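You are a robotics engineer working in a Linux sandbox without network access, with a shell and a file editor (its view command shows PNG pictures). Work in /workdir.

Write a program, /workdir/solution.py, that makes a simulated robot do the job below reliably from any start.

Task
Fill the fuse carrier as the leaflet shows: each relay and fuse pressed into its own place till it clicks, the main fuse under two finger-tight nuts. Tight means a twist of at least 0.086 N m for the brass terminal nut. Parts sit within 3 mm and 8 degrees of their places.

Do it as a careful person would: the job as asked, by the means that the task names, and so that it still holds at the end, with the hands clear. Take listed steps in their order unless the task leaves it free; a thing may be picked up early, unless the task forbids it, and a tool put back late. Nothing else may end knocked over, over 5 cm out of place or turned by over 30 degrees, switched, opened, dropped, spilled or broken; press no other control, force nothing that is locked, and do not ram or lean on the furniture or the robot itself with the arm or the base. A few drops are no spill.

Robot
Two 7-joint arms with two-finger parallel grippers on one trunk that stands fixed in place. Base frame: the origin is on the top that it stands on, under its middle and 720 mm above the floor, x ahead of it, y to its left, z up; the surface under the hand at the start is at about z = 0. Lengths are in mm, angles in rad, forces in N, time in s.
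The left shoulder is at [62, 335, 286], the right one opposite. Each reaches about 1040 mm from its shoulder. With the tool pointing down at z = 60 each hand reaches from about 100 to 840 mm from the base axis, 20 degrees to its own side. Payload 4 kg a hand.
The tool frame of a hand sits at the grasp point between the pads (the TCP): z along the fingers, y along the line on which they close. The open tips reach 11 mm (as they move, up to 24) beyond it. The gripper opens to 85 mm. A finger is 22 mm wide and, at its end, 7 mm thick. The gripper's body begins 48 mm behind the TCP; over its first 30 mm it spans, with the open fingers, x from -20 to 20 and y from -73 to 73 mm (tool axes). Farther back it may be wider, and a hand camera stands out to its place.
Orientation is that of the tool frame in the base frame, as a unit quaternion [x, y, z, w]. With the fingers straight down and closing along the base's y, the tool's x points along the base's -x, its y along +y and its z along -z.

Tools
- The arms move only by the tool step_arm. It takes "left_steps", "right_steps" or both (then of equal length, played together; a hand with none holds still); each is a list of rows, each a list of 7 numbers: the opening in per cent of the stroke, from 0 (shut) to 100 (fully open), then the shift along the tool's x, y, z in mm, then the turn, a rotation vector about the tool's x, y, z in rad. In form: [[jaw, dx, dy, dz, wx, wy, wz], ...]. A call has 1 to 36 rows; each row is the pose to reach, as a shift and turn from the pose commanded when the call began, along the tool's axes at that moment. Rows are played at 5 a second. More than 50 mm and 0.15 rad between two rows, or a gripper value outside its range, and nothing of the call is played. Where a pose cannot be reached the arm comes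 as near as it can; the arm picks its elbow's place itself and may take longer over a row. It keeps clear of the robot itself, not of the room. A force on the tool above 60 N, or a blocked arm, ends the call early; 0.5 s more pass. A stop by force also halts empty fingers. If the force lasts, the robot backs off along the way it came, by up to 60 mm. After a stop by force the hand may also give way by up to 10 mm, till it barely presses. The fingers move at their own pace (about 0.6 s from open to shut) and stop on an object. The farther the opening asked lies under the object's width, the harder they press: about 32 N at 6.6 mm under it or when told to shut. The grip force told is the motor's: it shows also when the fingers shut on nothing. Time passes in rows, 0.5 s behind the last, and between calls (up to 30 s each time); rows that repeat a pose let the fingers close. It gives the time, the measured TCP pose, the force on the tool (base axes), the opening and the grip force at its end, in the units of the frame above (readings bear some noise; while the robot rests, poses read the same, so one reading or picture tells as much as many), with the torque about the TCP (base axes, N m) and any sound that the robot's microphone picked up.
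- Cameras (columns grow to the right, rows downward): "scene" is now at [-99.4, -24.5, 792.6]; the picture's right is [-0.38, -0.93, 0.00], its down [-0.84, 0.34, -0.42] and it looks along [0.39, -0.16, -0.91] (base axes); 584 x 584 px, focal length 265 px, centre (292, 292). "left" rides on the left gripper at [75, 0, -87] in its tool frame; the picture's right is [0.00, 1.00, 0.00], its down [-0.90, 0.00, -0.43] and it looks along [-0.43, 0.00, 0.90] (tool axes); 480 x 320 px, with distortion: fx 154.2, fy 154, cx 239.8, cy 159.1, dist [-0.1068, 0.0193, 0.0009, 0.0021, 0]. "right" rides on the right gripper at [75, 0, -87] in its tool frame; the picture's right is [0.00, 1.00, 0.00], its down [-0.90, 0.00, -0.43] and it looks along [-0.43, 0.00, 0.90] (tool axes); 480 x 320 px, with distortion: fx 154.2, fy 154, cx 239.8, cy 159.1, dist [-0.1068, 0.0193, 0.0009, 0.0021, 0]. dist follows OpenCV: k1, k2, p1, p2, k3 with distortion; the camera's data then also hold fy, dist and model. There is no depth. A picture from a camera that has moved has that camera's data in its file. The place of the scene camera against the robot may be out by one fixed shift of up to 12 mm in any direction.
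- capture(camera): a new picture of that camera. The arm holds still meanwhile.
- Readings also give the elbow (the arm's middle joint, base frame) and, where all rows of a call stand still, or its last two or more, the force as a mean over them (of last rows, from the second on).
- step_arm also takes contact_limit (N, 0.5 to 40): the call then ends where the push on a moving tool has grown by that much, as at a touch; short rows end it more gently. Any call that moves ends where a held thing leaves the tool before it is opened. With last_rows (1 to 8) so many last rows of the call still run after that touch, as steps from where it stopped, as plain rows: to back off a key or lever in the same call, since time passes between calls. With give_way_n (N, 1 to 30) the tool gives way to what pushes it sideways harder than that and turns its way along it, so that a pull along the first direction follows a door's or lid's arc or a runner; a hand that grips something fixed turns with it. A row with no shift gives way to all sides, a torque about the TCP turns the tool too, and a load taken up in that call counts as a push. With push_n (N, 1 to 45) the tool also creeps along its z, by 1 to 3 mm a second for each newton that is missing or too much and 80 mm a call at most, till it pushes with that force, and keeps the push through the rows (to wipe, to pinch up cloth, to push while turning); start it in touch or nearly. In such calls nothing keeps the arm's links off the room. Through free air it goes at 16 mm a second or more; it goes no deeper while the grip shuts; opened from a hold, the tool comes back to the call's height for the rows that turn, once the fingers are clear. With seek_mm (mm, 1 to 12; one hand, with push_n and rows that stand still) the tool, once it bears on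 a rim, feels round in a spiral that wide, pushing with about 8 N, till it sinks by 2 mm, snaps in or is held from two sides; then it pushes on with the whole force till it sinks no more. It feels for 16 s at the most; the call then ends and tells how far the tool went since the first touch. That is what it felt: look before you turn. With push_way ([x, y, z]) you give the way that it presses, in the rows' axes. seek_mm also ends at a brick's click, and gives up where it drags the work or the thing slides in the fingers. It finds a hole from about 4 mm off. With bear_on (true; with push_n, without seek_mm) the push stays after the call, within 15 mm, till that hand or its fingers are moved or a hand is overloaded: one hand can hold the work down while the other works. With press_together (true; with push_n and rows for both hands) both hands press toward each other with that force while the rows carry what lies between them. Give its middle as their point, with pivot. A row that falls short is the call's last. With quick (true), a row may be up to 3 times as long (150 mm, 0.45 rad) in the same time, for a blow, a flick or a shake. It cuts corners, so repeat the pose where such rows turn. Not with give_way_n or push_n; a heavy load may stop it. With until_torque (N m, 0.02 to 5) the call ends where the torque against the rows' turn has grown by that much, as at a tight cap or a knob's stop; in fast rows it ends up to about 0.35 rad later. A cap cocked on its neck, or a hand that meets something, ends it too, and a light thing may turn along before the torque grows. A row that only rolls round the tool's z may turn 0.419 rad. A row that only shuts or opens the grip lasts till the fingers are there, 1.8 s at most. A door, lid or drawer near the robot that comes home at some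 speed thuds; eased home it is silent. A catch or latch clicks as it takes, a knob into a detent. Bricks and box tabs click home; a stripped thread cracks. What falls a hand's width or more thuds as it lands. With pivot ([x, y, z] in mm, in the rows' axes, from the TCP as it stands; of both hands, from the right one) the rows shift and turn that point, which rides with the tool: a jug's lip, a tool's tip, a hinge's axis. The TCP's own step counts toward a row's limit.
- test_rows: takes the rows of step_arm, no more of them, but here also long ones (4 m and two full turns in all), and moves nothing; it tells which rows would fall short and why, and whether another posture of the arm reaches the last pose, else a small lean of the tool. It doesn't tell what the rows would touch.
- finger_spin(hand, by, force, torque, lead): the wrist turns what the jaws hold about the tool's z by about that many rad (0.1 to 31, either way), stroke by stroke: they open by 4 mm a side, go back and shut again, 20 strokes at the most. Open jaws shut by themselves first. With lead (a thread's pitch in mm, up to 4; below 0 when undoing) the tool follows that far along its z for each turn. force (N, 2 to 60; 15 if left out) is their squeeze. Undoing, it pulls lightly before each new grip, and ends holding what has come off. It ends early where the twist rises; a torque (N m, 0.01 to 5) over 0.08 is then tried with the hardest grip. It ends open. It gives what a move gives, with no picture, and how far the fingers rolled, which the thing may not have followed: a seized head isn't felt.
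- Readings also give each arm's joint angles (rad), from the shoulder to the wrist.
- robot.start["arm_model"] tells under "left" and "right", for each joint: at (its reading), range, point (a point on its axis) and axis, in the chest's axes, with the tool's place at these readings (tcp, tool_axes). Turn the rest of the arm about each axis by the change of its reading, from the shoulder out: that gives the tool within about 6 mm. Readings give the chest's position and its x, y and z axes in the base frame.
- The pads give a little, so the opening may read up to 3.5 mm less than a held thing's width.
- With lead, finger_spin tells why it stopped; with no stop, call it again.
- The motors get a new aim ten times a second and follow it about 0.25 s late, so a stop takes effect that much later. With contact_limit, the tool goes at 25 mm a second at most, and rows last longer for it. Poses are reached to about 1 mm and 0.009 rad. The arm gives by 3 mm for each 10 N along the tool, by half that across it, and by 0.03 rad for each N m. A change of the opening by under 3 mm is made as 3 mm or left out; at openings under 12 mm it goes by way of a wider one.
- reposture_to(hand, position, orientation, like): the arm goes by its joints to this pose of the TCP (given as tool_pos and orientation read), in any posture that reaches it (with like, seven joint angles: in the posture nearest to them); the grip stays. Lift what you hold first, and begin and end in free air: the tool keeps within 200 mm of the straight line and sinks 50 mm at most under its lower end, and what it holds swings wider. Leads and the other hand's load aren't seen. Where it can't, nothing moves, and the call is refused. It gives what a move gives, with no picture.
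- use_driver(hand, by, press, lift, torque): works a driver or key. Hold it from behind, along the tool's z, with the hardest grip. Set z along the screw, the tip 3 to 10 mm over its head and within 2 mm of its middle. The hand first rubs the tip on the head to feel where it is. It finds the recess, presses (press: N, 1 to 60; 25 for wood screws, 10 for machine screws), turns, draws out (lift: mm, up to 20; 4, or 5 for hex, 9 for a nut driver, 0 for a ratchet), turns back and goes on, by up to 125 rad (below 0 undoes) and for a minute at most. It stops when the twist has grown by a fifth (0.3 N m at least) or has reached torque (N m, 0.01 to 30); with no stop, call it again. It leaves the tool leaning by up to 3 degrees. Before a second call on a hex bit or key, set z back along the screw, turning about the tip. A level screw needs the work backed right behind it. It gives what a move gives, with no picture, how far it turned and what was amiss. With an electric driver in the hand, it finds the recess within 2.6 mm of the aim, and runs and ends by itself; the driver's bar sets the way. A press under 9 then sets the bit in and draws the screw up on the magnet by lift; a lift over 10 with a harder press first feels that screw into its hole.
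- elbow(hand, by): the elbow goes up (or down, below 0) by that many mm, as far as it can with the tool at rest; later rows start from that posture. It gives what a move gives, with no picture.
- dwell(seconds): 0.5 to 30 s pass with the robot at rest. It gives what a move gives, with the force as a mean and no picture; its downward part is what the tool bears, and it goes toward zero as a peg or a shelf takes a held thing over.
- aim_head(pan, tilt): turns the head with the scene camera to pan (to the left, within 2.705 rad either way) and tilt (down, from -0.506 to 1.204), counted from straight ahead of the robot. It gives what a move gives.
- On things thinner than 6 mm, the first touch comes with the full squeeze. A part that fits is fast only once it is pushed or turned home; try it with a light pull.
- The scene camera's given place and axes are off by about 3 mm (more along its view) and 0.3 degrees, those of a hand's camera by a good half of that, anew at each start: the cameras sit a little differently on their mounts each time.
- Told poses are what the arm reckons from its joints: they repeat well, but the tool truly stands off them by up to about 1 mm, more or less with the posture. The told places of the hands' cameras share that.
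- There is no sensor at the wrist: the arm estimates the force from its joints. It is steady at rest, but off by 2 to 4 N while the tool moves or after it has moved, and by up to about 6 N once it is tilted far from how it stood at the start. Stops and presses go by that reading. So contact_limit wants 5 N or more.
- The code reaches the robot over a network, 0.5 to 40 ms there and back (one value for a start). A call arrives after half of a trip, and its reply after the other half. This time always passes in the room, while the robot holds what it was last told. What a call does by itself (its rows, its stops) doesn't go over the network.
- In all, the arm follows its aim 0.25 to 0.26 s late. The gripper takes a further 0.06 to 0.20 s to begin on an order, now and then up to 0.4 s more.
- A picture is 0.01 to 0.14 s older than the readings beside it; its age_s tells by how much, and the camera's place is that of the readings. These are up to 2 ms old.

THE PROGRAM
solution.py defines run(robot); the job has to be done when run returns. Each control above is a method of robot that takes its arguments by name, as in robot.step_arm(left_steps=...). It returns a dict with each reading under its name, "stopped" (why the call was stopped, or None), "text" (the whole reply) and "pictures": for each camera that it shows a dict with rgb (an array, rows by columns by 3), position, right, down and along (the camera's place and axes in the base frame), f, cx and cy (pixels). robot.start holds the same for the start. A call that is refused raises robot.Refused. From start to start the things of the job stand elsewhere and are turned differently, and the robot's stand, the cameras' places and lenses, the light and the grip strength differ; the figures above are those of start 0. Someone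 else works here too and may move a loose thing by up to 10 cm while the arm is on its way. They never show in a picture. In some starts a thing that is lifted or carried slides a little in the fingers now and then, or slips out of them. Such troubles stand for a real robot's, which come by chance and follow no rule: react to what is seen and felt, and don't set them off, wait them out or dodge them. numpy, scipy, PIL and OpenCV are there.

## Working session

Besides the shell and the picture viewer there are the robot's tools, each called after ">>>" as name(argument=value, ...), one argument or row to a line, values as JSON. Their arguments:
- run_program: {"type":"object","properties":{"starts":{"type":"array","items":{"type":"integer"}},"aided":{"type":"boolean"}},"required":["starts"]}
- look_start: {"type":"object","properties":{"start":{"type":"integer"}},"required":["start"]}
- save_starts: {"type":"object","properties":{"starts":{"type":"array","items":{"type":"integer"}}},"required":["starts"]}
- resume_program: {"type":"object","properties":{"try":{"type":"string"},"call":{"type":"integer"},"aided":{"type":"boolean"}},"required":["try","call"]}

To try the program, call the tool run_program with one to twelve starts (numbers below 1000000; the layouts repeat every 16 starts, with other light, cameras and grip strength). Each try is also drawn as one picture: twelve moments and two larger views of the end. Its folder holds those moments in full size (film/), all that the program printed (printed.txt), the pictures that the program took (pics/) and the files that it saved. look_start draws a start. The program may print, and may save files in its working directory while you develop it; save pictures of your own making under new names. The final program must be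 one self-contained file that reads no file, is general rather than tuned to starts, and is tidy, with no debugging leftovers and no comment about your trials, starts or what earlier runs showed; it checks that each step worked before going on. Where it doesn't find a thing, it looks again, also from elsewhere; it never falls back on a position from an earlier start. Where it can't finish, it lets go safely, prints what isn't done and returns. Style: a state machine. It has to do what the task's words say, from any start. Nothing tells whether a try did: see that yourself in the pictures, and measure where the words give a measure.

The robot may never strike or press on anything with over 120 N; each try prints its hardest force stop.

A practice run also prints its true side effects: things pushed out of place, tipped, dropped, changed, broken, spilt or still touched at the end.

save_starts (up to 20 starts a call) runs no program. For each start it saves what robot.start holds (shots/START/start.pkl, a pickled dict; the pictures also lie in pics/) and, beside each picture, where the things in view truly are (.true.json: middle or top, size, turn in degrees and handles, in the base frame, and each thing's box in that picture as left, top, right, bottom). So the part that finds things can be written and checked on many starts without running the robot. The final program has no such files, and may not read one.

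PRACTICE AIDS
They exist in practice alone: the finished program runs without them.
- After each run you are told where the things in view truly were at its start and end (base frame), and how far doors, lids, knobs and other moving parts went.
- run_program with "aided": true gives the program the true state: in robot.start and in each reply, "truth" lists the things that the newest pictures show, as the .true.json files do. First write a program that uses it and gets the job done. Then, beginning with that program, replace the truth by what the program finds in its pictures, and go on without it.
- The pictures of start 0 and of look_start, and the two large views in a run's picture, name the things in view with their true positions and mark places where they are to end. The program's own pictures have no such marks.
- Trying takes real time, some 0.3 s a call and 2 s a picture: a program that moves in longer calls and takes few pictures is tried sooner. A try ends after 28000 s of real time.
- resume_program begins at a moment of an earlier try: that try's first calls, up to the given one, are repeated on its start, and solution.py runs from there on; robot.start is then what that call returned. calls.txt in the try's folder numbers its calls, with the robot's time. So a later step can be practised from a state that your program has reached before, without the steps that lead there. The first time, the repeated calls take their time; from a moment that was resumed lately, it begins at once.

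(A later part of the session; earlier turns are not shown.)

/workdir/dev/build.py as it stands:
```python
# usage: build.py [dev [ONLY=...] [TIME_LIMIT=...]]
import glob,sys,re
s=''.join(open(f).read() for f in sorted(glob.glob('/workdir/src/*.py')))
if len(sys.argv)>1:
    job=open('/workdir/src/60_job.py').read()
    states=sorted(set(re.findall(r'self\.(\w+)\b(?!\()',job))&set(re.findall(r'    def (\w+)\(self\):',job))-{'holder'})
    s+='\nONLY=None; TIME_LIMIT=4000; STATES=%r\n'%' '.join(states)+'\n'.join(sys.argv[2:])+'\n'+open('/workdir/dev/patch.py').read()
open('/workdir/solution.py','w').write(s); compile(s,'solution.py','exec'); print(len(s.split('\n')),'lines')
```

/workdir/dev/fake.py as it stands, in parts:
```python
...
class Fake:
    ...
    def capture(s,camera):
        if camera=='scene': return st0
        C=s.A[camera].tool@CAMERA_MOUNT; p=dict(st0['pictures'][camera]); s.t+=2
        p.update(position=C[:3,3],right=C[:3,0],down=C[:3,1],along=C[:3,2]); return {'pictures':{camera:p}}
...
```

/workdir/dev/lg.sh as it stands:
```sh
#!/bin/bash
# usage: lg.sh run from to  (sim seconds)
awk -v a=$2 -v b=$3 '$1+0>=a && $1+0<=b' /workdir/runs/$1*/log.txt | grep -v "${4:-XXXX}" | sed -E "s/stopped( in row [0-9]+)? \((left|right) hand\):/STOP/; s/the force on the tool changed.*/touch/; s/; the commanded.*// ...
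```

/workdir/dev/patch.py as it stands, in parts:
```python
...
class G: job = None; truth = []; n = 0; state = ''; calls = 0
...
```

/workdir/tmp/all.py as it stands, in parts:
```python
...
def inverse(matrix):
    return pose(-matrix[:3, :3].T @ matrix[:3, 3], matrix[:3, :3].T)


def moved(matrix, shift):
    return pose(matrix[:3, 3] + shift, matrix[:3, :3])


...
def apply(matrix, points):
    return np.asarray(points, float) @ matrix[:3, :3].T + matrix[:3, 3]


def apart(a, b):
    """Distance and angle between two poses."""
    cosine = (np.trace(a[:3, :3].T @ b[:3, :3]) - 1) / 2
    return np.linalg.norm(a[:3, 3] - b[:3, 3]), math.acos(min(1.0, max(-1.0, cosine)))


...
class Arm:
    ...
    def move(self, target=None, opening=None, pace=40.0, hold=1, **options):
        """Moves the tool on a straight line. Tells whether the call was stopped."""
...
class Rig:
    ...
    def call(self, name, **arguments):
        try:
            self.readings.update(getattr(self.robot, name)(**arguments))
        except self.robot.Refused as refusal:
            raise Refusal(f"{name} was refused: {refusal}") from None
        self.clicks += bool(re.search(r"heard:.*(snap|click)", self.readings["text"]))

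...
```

```bash
cd /workdir; awk '$2>388 && $2<402' runs/015_start7/calls.txt; W=150 dev/lg.sh 015_start7 120 145 | grep -v "#.* s l"; W=150 dev/lg.sh 015_start7 389 402; echo; W=190 dev/lg.sh 015_start3 377 457; echo;  W=190 dev/lg.sh 015_start5 102 127
```

```text
129 389.5 s step_arm
130 390.6 s step_arm
131 392.7 s step_arm
132 393.8 s step_arm
133 397.0 s step_arm
134 398.5 s step_arm
135 400.6 s step_arm
136 401.8 s step_arm
 125.4 STATE carry step 1 left cpu 21
 125.4 grasp w 17.0 tip [0.1 -0. -2.4] z [0.0, -0.0, -1.0] y [0.0, -1.0, 0.0] False
 125.4 STATE line_up step 1 left cpu 21
 125.4 grasp w 17.0 tip [0.1 -0. -2.4] z [0.0, -0.0, -1.0] y [0.0, -1.0, 0.0] False
 129.0 #64 R r 0 [257.2 -626.4 235.5] gap 28.1 F [-0.9 0.3 0.7] j7 2.52 
 131.3 #65 R l 0 [191.8 -209.9 198.3] gap 14.8 F [-0.7 -0.3 -0.8] j7 -2.06 
 133.6 #66 R l 0 [285.9 -261.4 249.1] gap 14.8 F [-0.4 0.6 -1.6] j7 -2.56 
 135.2 #67 R l 0 [223.2 -330.9 169.7] gap 14.8 F [-0.2 0.5 -1.1] j7 -2.82 
 136.3 #69 look 16 left
 136.3 grip moved [-0.5 0. 0. ] turned [-0. 1.1 -0. ] brass nut m0.99 at [223.2 -331.4 147.8] z[-0.0, -0.02, 1.0] | err [0.2 -0.4 -0.2] yaw 94.0 tilt 
 136.3 carrier [24] [223.1 -223.5 41.7] yaw 0.09 mount [0. 0. 0.] [0. 0. 0.] []
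 140.1 STATE set_on_stud step 1 left cpu 22
 143.9 STATE run_down step 1 cpu 22
 389.5 #129 s l 12 until_torque: 0.18 [192.4 -327.6 79.7] gap 13.3 F [1.7 1.5 -1.9] j7 -0.96 T [0.41, 0.31, -0.12]
 390.6 #130 s l 2 [192. -329.4 79.9] gap 22.4 F [1.3 -1.9 -0.7] j7 -0.96 T [0.23, 0.25, -0.11]
 392.7 #131 s l 8 [191.4 -334.5 79.3] gap 22.4 F [-0.1 1.4 -0.6] j7 -1.72 T [-0.12, 0.2, -0.13]
 393.8 #132 s l 2 [191.1 -333.3 79.3] gap 14.4 F [-1.3 3.2 0.9] j7 -1.72 T [0.08, 0.12, -0.04]
 397.0 #133 s l 12 until_torque: 0.18 [192.1 -327.6 78.9] gap 12.9 F [-0.4 3.4 1.3] j7 -0.98 T [0.23, 0.2, -0.06]
 398.5 #134 s l 2 [192.1 -327.6 78.9] gap 22.4 F [0. -0.7 1. ] j7 -0.98 T [0.15, 0.14, -0.09]
 400.6 #135 s l 8 [191.8 -335.2 79.8] gap 22.4 F [-0.1 -0.3 0.2] j7 -1.71 T [0.25, -0.04, 0.07]
 401.8 #136 s l 2 [191.1 -333.4 79.5] gap 14.4 F [-1.3 3.6 1.7] j7 -1.71 T [0.31, 0.2, -0.08]

 377.5 #129 s r 9 [408.9 -239.7 100. ] gap 29.3 F [-0.6 -1.6 -0.8] j7 -1.62 
 377.5 #130 look 15 right
 377.5 examine brass nut [409.2 -240.1 7.2] -> brass nut m0.87 at [409. -242.3 5.5] z[0.0, 0.0, 1.0] | err [-0. -0.3 -0.5] yaw 60.0 tilt 0
 377.5 + new yellow blade fuse m0.99 at [220.4 -278.7 4.5] z[0.26, -0.97, 0.0] | err [-2.6 -0.7 -0.5] yaw 104.0 tilt 90
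 377.5 + new orange blade fuse m0.41 at [291.8 -214.8 22.5] z[1.0, -0.0, 0.0] | yellow blade fuse err [68.8 63.2 17.5] yaw 104.0 tilt 90 WRONG
 377.5 STATE pick step 1 cpu 16
 380.8 #131 R r 0 [409.2 -242.1 97.7] gap 29.3 F [-0.7 -0.7 -0.5] j7 -1.21 
 381.7 #132 s r 2 [409.1 -242. 97.8] gap 31.9 F [-0.7 -0.7 -0.4] j7 -1.21 
 385.2 #133 s r 13 cl8 [408.6 -242.4 27.5] gap 31.9 F [0.1 -0.7 -1.4] j7 -1.04 
 386.6 #134 s r 3 [408.6 -242.4 27.5] gap 13.3 F [0.2 -0.9 -1.3] j7 -1.04 
 387.9 #135 s r 4 [409.1 -242.5 97.6] gap 13.3 F [-1.2 -0.7 -0.7] j7 -1.22 
 387.9 STATE carry step 1 right cpu 16
 387.9 grasp w 17.0 tip [0. -0.2 -2.4] z [0.0, -0.0, -1.0] y [-1.0, -0.0, -0.0] False
 387.9 STATE line_up step 1 right cpu 16
 387.9 grasp w 17.0 tip [0. -0.2 -2.4] z [0.0, -0.0, -1.0] y [-1.0, -0.0, -0.0] False
 390.7 #136 R r 0 [497.5 -101.5 184.6] gap 13.3 F [-0.4 0.5 -0.4] j7 -0.92 
 390.7 refused Rure_to reposture_to was refused: it found no way there; nothing moved
 392.5 #138 R r 0 [511.1 -29.7 197.5] gap 12.9 F [1.1 -0.7 0.1] j7 -0.69 
 394.1 #139 R r 0 [475.9 26.5 198.5] gap 12.9 F [0.8 -1. 1.4] j7 -0.49 
 397.0 #140 R r 0 [246.7 17.8 169.8] gap 12.9 F [0.3 -1.9 -0.7] j7 -0.05 
 398.1 #141 s r 3 [247. 17.7 169.7] gap 12.9 F [0.2 -2.1 -0.7] j7 -0.05 
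 398.1 #142 look 16 right
 398.1 grip moved [0.7 0. -1.3] turned [0. 1.7 -0. ] brass nut m0.87 at [247. 17.1 149. ] z[-0.0, 0.03, 1.0] | err [0. -0.9 1. ] yaw 60.0 tilt 0 x[1.0, -0.0, 0.0]
 398.1 carrier [5] [272.9 125.9 42. ] yaw -0.05 mount [0. 0. 0.] [0. 0. 0.] []
 399.7 #143 s r 4 [247.1 17.6 94.5] gap 12.9 F [-0.1 -2.2 -1.1] j7 -0.18 
 400.9 #144 s r 3 [247.4 19. 94.4] gap 12.9 F [-0.5 -2.6 -1.5] j7 -0.18 
 402.0 #145 s r 3 [247.4 19. 94.4] gap 12.9 F [-0.6 -2.6 -1.5] j7 -0.18 
 402.0 STATE set_on_stud step 1 right cpu 17
 403.6 #146 s r 13 cl6 [247.4 18.7 90.2] gap 12.9 F [-0.4 -2.3 -1.8] j7 -0.18 STOP touch
 420.8 #147 s r 10 push_n: 10, seek_mm: 4 [248.3 17.8 90.2] gap 12.9 F [0.6 1.2 7.6] j7 -0.18 went: [0.7, -1.0, -0.2]
 421.9 #148 s r 10 cl6 [247.6 16.1 89.8] gap 12.9 F [-0.4 -1. 0.4] j7 -0.20 STOP touch
 439.1 #149 s r 10 push_n: 10, seek_mm: 4 [248.3 16. 89.5] gap 12.9 F [-0.4 1.3 6.2] j7 -0.18 went: [0.8, -0.5, -0.2]
 440.1 #150 s r 10 cl6 [248.1 15.1 89.5] gap 12.9 F [-1.3 -0.3 1.3] j7 -0.20 STOP touch
 440.1 TROUBLE it stays 14 mm over its seat
 440.1 STATE recover step 1 right cpu 17
 441.0 #151 s r 2 [247.2 16.3 97. ] gap 12.9 F [-0.5 -0.5 0.4] j7 -0.18 
 442.4 #152 s r 4 [247. 16.5 169.4] gap 12.9 F [-0.5 -0.7 -0.1] j7 -0.06 
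 442.4 STATE carry step 1 right cpu 17
 442.4 grasp w 17.0 tip [-0. 0.6 -3.8] z [-0.0, 0.03, -1.0] y [-1.0, -0.0, -0.0] False
 442.4 STATE line_up step 1 right cpu 17
 442.4 grasp w 17.0 tip [-0. 0.6 -3.8] z [-0.0, 0.03, -1.0] y [-1.0, -0.0, -0.0] False
 442.4 refused Rure_to reposture_to was refused: it found no way there; nothing moved
 445.9 #154 R r 0 [371.8 198.1 183.7] gap 12.9 F [1.2 -1.3 0.7] j7 0.32 
 445.9 refused Rure_to reposture_to was refused: it found no way there; nothing moved
 445.9 refused Rure_to reposture_to was refused: it found no way there; nothing moved
 447.9 #157 s r 7 [327.2 240.2 189.6] gap 12.9 F [-0.9 -1. 0.9] j7 0.82 
 447.9 refused Rure_to reposture_to was refused: it found no way there; nothing moved
 449.8 #159 R r 0 [295.5 244.4 179.3] gap 12.9 F [1. -1.1 1.9] j7 0.71 
 451.5 #160 R r 0 [267.2 200.1 168. ] gap 12.9 F [0.4 -0.2 0.4] j7 0.60 
 454.1 #161 R r 0 [246.8 18.3 168.5] gap 12.9 F [-0.3 -0.6 -0.3] j7 0.85 
 455.2 #162 s r 3 [246.9 18.4 168.2] gap 12.9 F [-0.3 -0.5 -0.4] j7 0.85 
 455.2 #163 look 17 right
 455.2 grip moved [-1.1 0. -0. ] turned [0. 2.3 0. ] brass nut m0.87 at [246.9 17.2 147.6] z[-0.0, -0.04, 1.0] | err [-0.1 -0.8 0.6] yaw -120.0 tilt 0 x[-1.0, 0.01, -0.0]
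 455.2 carrier [22] [273.2 125.4 42.1] yaw -0.01 mount [0. 0. 0.] [0. 0. 0.] []
 455.2 STATE carry step 1 right cpu 17
 455.2 grasp w 17.0 tip [0. -0.4 -3.8] z [-0.0, 0.07, -1.0] y [-1.0, -0.0, -0.0] False
 455.2 STATE park step 1 right cpu 17

 102.5 #52 s l 9 [331.8 53.1 97.7] gap 85.3 F [0.4 2.1 -2. ] j7 -1.65 
 102.5 #53 look 14 left
 102.5 examine brass nut [331.6 57.6 5.5] -> brass nut m0.98 at [330.5 54.4 5.5] z[0.0, 0.0, 1.0] | err [-0.5 -0.6 -0.5] yaw 136.0 tilt 0
 102.5 - gone yellow cartridge fuse [346.4 -7.3 6. ]
 102.5 + new blue relay m0.98 at [265.9 85.9 14. ] z[-0.21, 0.98, 0.0] | err [-0.1 -1.1 0. ] yaw -79.0 tilt 90
 102.5 + new yellow cartridge fuse m0.89 at [345.5 -9.1 6. ] z[0.35, 0.94, 0.0] | err [-0.5 -1.1 0. ] yaw 162.0 tilt 90
 102.5 + new black relay m0.89 at [391.5 168.4 14. ] z[-0.71, -0.71, 0.0] | err [0.5 -0.6 0. ] yaw 43.0 tilt 90
 102.5 STATE pick step 1 cpu 14
 105.7 #54 R l 0 [331.8 50.5 98.3] gap 85.3 F [0.6 1.7 -1.2] j7 -2.14 
 107.2 #55 s l 2 [331.9 50.7 98. ] gap 30.7 F [0.7 1.6 -1.1] j7 -2.14 
 110.8 #56 s l 13 cl8 [331.5 51.2 28.1] gap 30.7 F [-0.1 1.4 -0.8] j7 -2.02 
 112.3 #57 s l 3 [331.2 50.3 28.1] gap 12.7 F [1. 1.8 -1. ] j7 -2.02 
 113.6 #58 s l 4 [331.8 51. 98.2] gap 12.7 F [-0.7 0.8 -1.6] j7 -2.14 
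 113.6 STATE carry step 1 left cpu 14
 113.6 grasp w 17.0 tip [0. -4.2 -1.8] z [-0.0, -0.0, -1.0] y [1.0, 0.0, -0.0] False
 113.6 STATE park step 1 left cpu 14
 115.7 #59 R l 0 [169.5 -3.6 97.9] gap 12.7 F [0.6 0.5 -1.4] j7 -2.37 
 119.5 #60 s l 13 cl6 [169.9 -4.2 28.2] gap 12.7 F [0.7 0.8 -0.6] j7 -2.22 STOP touch
 120.8 #61 s l 3 [169.9 -4.2 28.1] gap 29.1 F [0.3 0.9 -1.1] j7 -2.22 
 122.1 #62 s l 4 [170.2 -3.9 98.1] gap 29.1 F [-0.2 0.8 -1.4] j7 -2.37 
 122.1 STATE inspect step 1 cpu 15
 123.0 #63 R l 0 [170. -3.8 98.1] gap 29.1 F [-0.4 0.8 -1.6] j7 -2.38 
 124.1 #64 s l 3 [170.2 -3.9 98.2] gap 29.1 F [-0.4 0.9 -1.6] j7 -2.38 
 124.1 #65 look 15 left
 126.5 #66 s l 9 [170.2 -4.3 98.2] gap 29.1 F [-0.2 1.3 -0.7] j7 -1.83 
 126.5 #67 look 16 left
 126.5 examine brass nut [169.9 -0.2 5.6] -> brass nut m0.97 at [169.7 0.2 5.5] z[0.0, 0.0, 1.0] | err [-0.3 -0.8 -0.5] yaw 120.0 tilt 0
 126.5 + new black relay m0.84 at [81.5 97.2 14. ] z[-0.77, -0.63, 0.0] | err [1.5 0.2 0. ] yaw 38.0 tilt 90
 126.5 STATE pick step 1 cpu 16
```

```bash
cd /workdir; cat > dev/e2.py <<'E'
def trial(job,rec):
    a=job.arms[0]; rig=job.rig; G.state='tighten'
    stud=np.array([197.6,-331.0,54.6])
    def nut():
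        r=rig.robot.capture(camera='left'); t=[t for t in r['truth'] if 'nut' in t['name'] and np.linalg.norm(np.array(t['centre'])-stud)<15]
        return t and (t[0]['centre'],t[0]['yaw'])
    def say(tag): r=rig.readings; print(tag,'%.1f'%r['clock'],'gap',r['left_finger_gap'],'g',r['left_grasp_force'],'Tz',r['left_torque'][2],'F',r['left_wrist_force'][:2],(r['stopped'] or '')[:45],*re.findall('heard.*',r['text']))
    def rows(jaw,a0,a1,n): return [[jaw,0,0,0,*(-s*a.aim[2,:3]).tolist()] for s in np.linspace(0,a1-a0,n+1)[1:]]
    a.move(moved(a.aim,(0,1.5,0)),opening=22.5)
    piv=apply(inverse(a.aim),stud).tolist()
    print(nut())
    for k in range(5):
        rig.call('step_arm',left_steps=[[0,0,0,0,0,0,0]]); say('%d shut'%k)
        for j in range(4):
            rig.call('step_arm',left_steps=rows(0,0,0.2,2),pivot=piv); say('  turn')
        rig.call('step_arm',left_steps=[[26.5,0,0,0,0,0,0]]+rows(26.5,0.8,0,6),pivot=piv); say('  back'); print(nut())
    for k in range(2):
        rig.call('step_arm',left_steps=[[0,0,0,0,0,0,0]]+rows(0,0,0.8,6)+[[26.5,*rows(0,0,0.8,6)[-1][1:]]]+[[26.5,*r[1:]] for r in rows(0,0,0.8,6)[-2::-1]]+[[26.5,0,0,0,0,0,0]],pivot=piv); say('cycle')
    print(nut())
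    rig.call('step_arm',left_steps=[[0,0,0,0,0,0,0]]); say('shut')
    rig.call('step_arm',left_steps=rows(0,0,0.8,12),pivot=piv,until_torque=0.35); say('until .35'); print(apart(a.aim,a.tool),rig.readings['text'][-200:])
    rig.call('step_arm',left_steps=[[26.5,0,0,0,0,0,0]]); print(nut())
    rig.call('step_arm',left_steps=[[26.5,0,0,-40,0,0,0]]); print(nut())
E
python3 dev/x.py 015_start7 16 dev/e2.py
```

```text
(no output)
```

>>> resume_program(
  try="015_start7",
  call=135,
  aided=true,
)

```text
start 7: the program ran to its end; ended at 451 s after 46 calls; force stops 0; side effects: none; picture: runs/016_start7/film.png
truly, at the start (base frame, mm): main fuse middle [97.0, -636.0, 7.0], turned -154.0 degrees; black relay middle [248.0, -5.0, 14.0], turned 133.0 degrees; grey relay middle [356.0, -14.0, 14.0], turned -82.0 degrees; black relay middle [45.0, -133.0, 14.0], turned 144.0 degrees; blue relay middle [287.0, 65.0, 14.0], turned 28.0 degrees; pink cartridge fuse middle [400.0, 51.0, 6.0], turned -20.0 degrees; green cartridge fuse middle [158.0, -4.0, 6.0], turned -106.0 degrees; yellow cartridge fuse middle [133.0, 113.0, 6.0], turned -75.0 degrees; green blade fuse middle [394.0, -419.0, 5.0], turned -132.0 degrees; yellow blade fuse middle [384.0, -296.0, 5.0], turned -50.0 degrees; red blade fuse middle [378.0, -129.0, 5.0], turned -73.0 degrees; orange blade fuse middle [329.0, -649.0, 5.0], turned -22.0 degrees; yellow blade fuse middle [336.0, -455.0, 5.0], turned 64.0 degrees; blue blade fuse middle [-2.0, -468.0, 5.0], turned 104.0 degrees; leaflet middle [537.0, -164.0, 133.0], turned -88.0 degrees
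truly, at the end (base frame, mm): main fuse middle [222.0, -331.0, 51.0], turned -91.0 degrees; brass terminal nut middle [197.0, -331.0, 55.0], turned 76.0 degrees; black relay middle [248.0, -5.0, 14.0], turned 133.0 degrees; grey relay middle [356.0, -14.0, 14.0], turned -82.0 degrees; black relay middle [45.0, -133.0, 14.0], turned 144.0 degrees; blue relay middle [287.0, 65.0, 14.0], turned 28.0 degrees; green cartridge fuse middle [158.0, -4.0, 6.0], turned -106.0 degrees; yellow cartridge fuse middle [133.0, 113.0, 6.0], turned -75.0 degrees; green blade fuse middle [394.0, -419.0, 5.0], turned -132.0 degrees; yellow blade fuse middle [384.0, -296.0, 5.0], turned -50.0 degrees; red blade fuse middle [378.0, -129.0, 5.0], turned -73.0 degrees; orange blade fuse middle [329.0, -649.0, 5.0], turned -22.0 degrees; yellow blade fuse middle [336.0, -455.0, 5.0], turned 64.0 degrees; blue blade fuse middle [-2.0, -468.0, 5.0], turned 104.0 degrees; green blade fuse middle [62.0, -428.0, 5.0], turned -89.0 degrees; leaflet middle [537.0, -164.0, 133.0], turned -88.0 degrees
([198.0, -331.0, 56.0], -172.0)
0 shut 402.5 gap 14.4 g 27.9 Tz -0.08 F [-1.0, 2.7] 
  turn 403.5 gap 13.3 g 27.7 Tz 0.0 F [0.1, 1.9] 
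  turn 404.4 gap 12.9 g 27.9 Tz 0.0 F [0.0, 3.8] 
  turn 405.3 gap 13.3 g 27.6 Tz 0.02 F [1.2, 3.5] 
  turn 406.2 gap 13.3 g 27.3 Tz -0.11 F [1.5, 3.0] 
  back 408.5 gap 22.4 g 0.1 Tz -0.07 F [0.5, 0.9] 
([198.0, -331.0, 56.0], 127.0)
1 shut 409.5 gap 14.4 g 27.9 Tz -0.1 F [-0.1, 3.4] 
  turn 410.4 gap 14.4 g 27.9 Tz -0.06 F [1.1, 1.0] 
  turn 411.4 gap 13.3 g 27.5 Tz -0.03 F [0.7, 3.7] 
  turn 412.3 gap 13.3 g 27.3 Tz 0.01 F [0.2, 4.0] 
  turn 413.4 gap 14.1 g 27.9 Tz 0.27 F [0.7, 2.8] 
  back 416.0 gap 23.2 g 0.0 Tz -0.02 F [0.7, -0.6] 
([197.0, -331.0, 55.0], 77.0)
2 shut 417.0 gap 14.8 g 27.7 Tz -0.08 F [0.0, 1.9] 
  turn 417.9 gap 14.8 g 27.5 Tz 0.04 F [-1.5, 4.3] 
  turn 419.0 gap 14.4 g 27.4 Tz -0.08 F [-2.0, 4.8] 
  turn 419.9 gap 13.3 g 28.0 Tz 0.11 F [-2.3, 4.6] 
  turn 420.9 gap 14.1 g 27.7 Tz 0.14 F [0.6, 3.5] 
  back 423.0 gap 23.2 g 0.1 Tz -0.08 F [0.3, 0.7] 
([197.0, -331.0, 55.0], 77.0)
3 shut 423.9 gap 14.8 g 27.6 Tz -0.14 F [-0.8, 2.7] 
  turn 425.1 gap 14.8 g 27.4 Tz -0.08 F [-1.0, 2.6] 
  turn 426.2 gap 14.4 g 27.9 Tz -0.05 F [0.2, 3.6] 
  turn 427.1 gap 13.3 g 27.7 Tz 0.11 F [-1.8, 5.2] 
  turn 428.1 gap 14.1 g 27.7 Tz 0.04 F [-2.0, 3.0] 
  back 430.2 gap 23.2 g 0.2 Tz -0.11 F [1.2, -0.2] 
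([197.0, -331.0, 55.0], 76.0)
4 shut 431.4 gap 14.8 g 27.9 Tz -0.12 F [0.2, 2.0] 
  turn 432.5 gap 14.8 g 27.4 Tz -0.13 F [-1.9, 5.5] 
  turn 433.4 gap 14.4 g 28.3 Tz -0.19 F [-0.9, 4.8] 
  turn 434.4 gap 13.3 g 28.0 Tz -0.09 F [-0.9, 4.7] 
  turn 435.3 gap 14.1 g 28.4 Tz 0.17 F [-0.9, 2.2] 
  back 437.6 gap 22.8 g 0.0 Tz -0.2 F [0.5, -0.5] 
([197.0, -331.0, 55.0], 76.0)
cycle 441.6 gap 22.4 g 0.0 Tz -0.16 F [-1.6, -0.6] 
cycle 445.3 gap 22.4 g 0.1 Tz -0.1 F [1.4, 1.3] 
([197.0, -331.0, 55.0], 76.0)
shut 446.2 gap 14.8 g 28.0 Tz 0.04 F [0.0, 2.9] 
until .35 449.6 gap 14.1 g 27.6 Tz 0.13 F [1.2, 3.9] 
(np.float64(5.637375275782159), 0.7994272098601362) 488.9]
left joints allow a turn about the tool's z of: [1.745, -2.269]
chest position: [0.1, 0.0, 285.8]
chest axes: [[1.0, 0.0, 0.0], [0.0, 1.0, 0.0], [0.0, 0.0, 1.0]]
head pan, tilt: [-0.572, 1.072]
([197.0, -331.0, 55.0], 76.0)
([197.0, -331.0, 55.0], 76.0)
```

```bash
cat /workdir/runs/016*/printed.txt | head -42
```

```text
([198.0, -331.0, 56.0], -172.0)
0 shut 402.5 gap 14.4 g 27.9 Tz -0.08 F [-1.0, 2.7] 
  turn 403.5 gap 13.3 g 27.7 Tz 0.0 F [0.1, 1.9] 
  turn 404.4 gap 12.9 g 27.9 Tz 0.0 F [0.0, 3.8] 
  turn 405.3 gap 13.3 g 27.6 Tz 0.02 F [1.2, 3.5] 
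  turn 406.2 gap 13.3 g 27.3 Tz -0.11 F [1.5, 3.0] 
  back 408.5 gap 22.4 g 0.1 Tz -0.07 F [0.5, 0.9] 
([198.0, -331.0, 56.0], 127.0)
1 shut 409.5 gap 14.4 g 27.9 Tz -0.1 F [-0.1, 3.4] 
  turn 410.4 gap 14.4 g 27.9 Tz -0.06 F [1.1, 1.0] 
  turn 411.4 gap 13.3 g 27.5 Tz -0.03 F [0.7, 3.7] 
  turn 412.3 gap 13.3 g 27.3 Tz 0.01 F [0.2, 4.0] 
  turn 413.4 gap 14.1 g 27.9 Tz 0.27 F [0.7, 2.8] 
  back 416.0 gap 23.2 g 0.0 Tz -0.02 F [0.7, -0.6] 
([197.0, -331.0, 55.0], 77.0)
2 shut 417.0 gap 14.8 g 27.7 Tz -0.08 F [0.0, 1.9] 
  turn 417.9 gap 14.8 g 27.5 Tz 0.04 F [-1.5, 4.3] 
  turn 419.0 gap 14.4 g 27.4 Tz -0.08 F [-2.0, 4.8] 
  turn 419.9 gap 13.3 g 28.0 Tz 0.11 F [-2.3, 4.6] 
  turn 420.9 gap 14.1 g 27.7 Tz 0.14 F [0.6, 3.5] 
  back 423.0 gap 23.2 g 0.1 Tz -0.08 F [0.3, 0.7] 
([197.0, -331.0, 55.0], 77.0)
3 shut 423.9 gap 14.8 g 27.6 Tz -0.14 F [-0.8, 2.7] 
  turn 425.1 gap 14.8 g 27.4 Tz -0.08 F [-1.0, 2.6] 
  turn 426.2 gap 14.4 g 27.9 Tz -0.05 F [0.2, 3.6] 
  turn 427.1 gap 13.3 g 27.7 Tz 0.11 F [-1.8, 5.2] 
  turn 428.1 gap 14.1 g 27.7 Tz 0.04 F [-2.0, 3.0] 
  back 430.2 gap 23.2 g 0.2 Tz -0.11 F [1.2, -0.2] 
([197.0, -331.0, 55.0], 76.0)
4 shut 431.4 gap 14.8 g 27.9 Tz -0.12 F [0.2, 2.0] 
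  turn 432.5 gap 14.8 g 27.4 Tz -0.13 F [-1.9, 5.5] 
  turn 433.4 gap 14.4 g 28.3 Tz -0.19 F [-0.9, 4.8] 
  turn 434.4 gap 13.3 g 28.0 Tz -0.09 F [-0.9, 4.7] 
  turn 435.3 gap 14.1 g 28.4 Tz 0.17 F [-0.9, 2.2] 
  back 437.6 gap 22.8 g 0.0 Tz -0.2 F [0.5, -0.5] 
([197.0, -331.0, 55.0], 76.0)
cycle 441.6 gap 22.4 g 0.0 Tz -0.16 F [-1.6, -0.6] 
cycle 445.3 gap 22.4 g 0.1 Tz -0.1 F [1.4, 1.3] 
([197.0, -331.0, 55.0], 76.0)
shut 446.2 gap 14.8 g 28.0 Tz 0.04 F [0.0, 2.9] 
until .35 449.6 gap 14.1 g 27.6 Tz 0.13 F [1.2, 3.9] 
(np.float64(5.637375275782159), 0.7994272098601362) 488.9]
```

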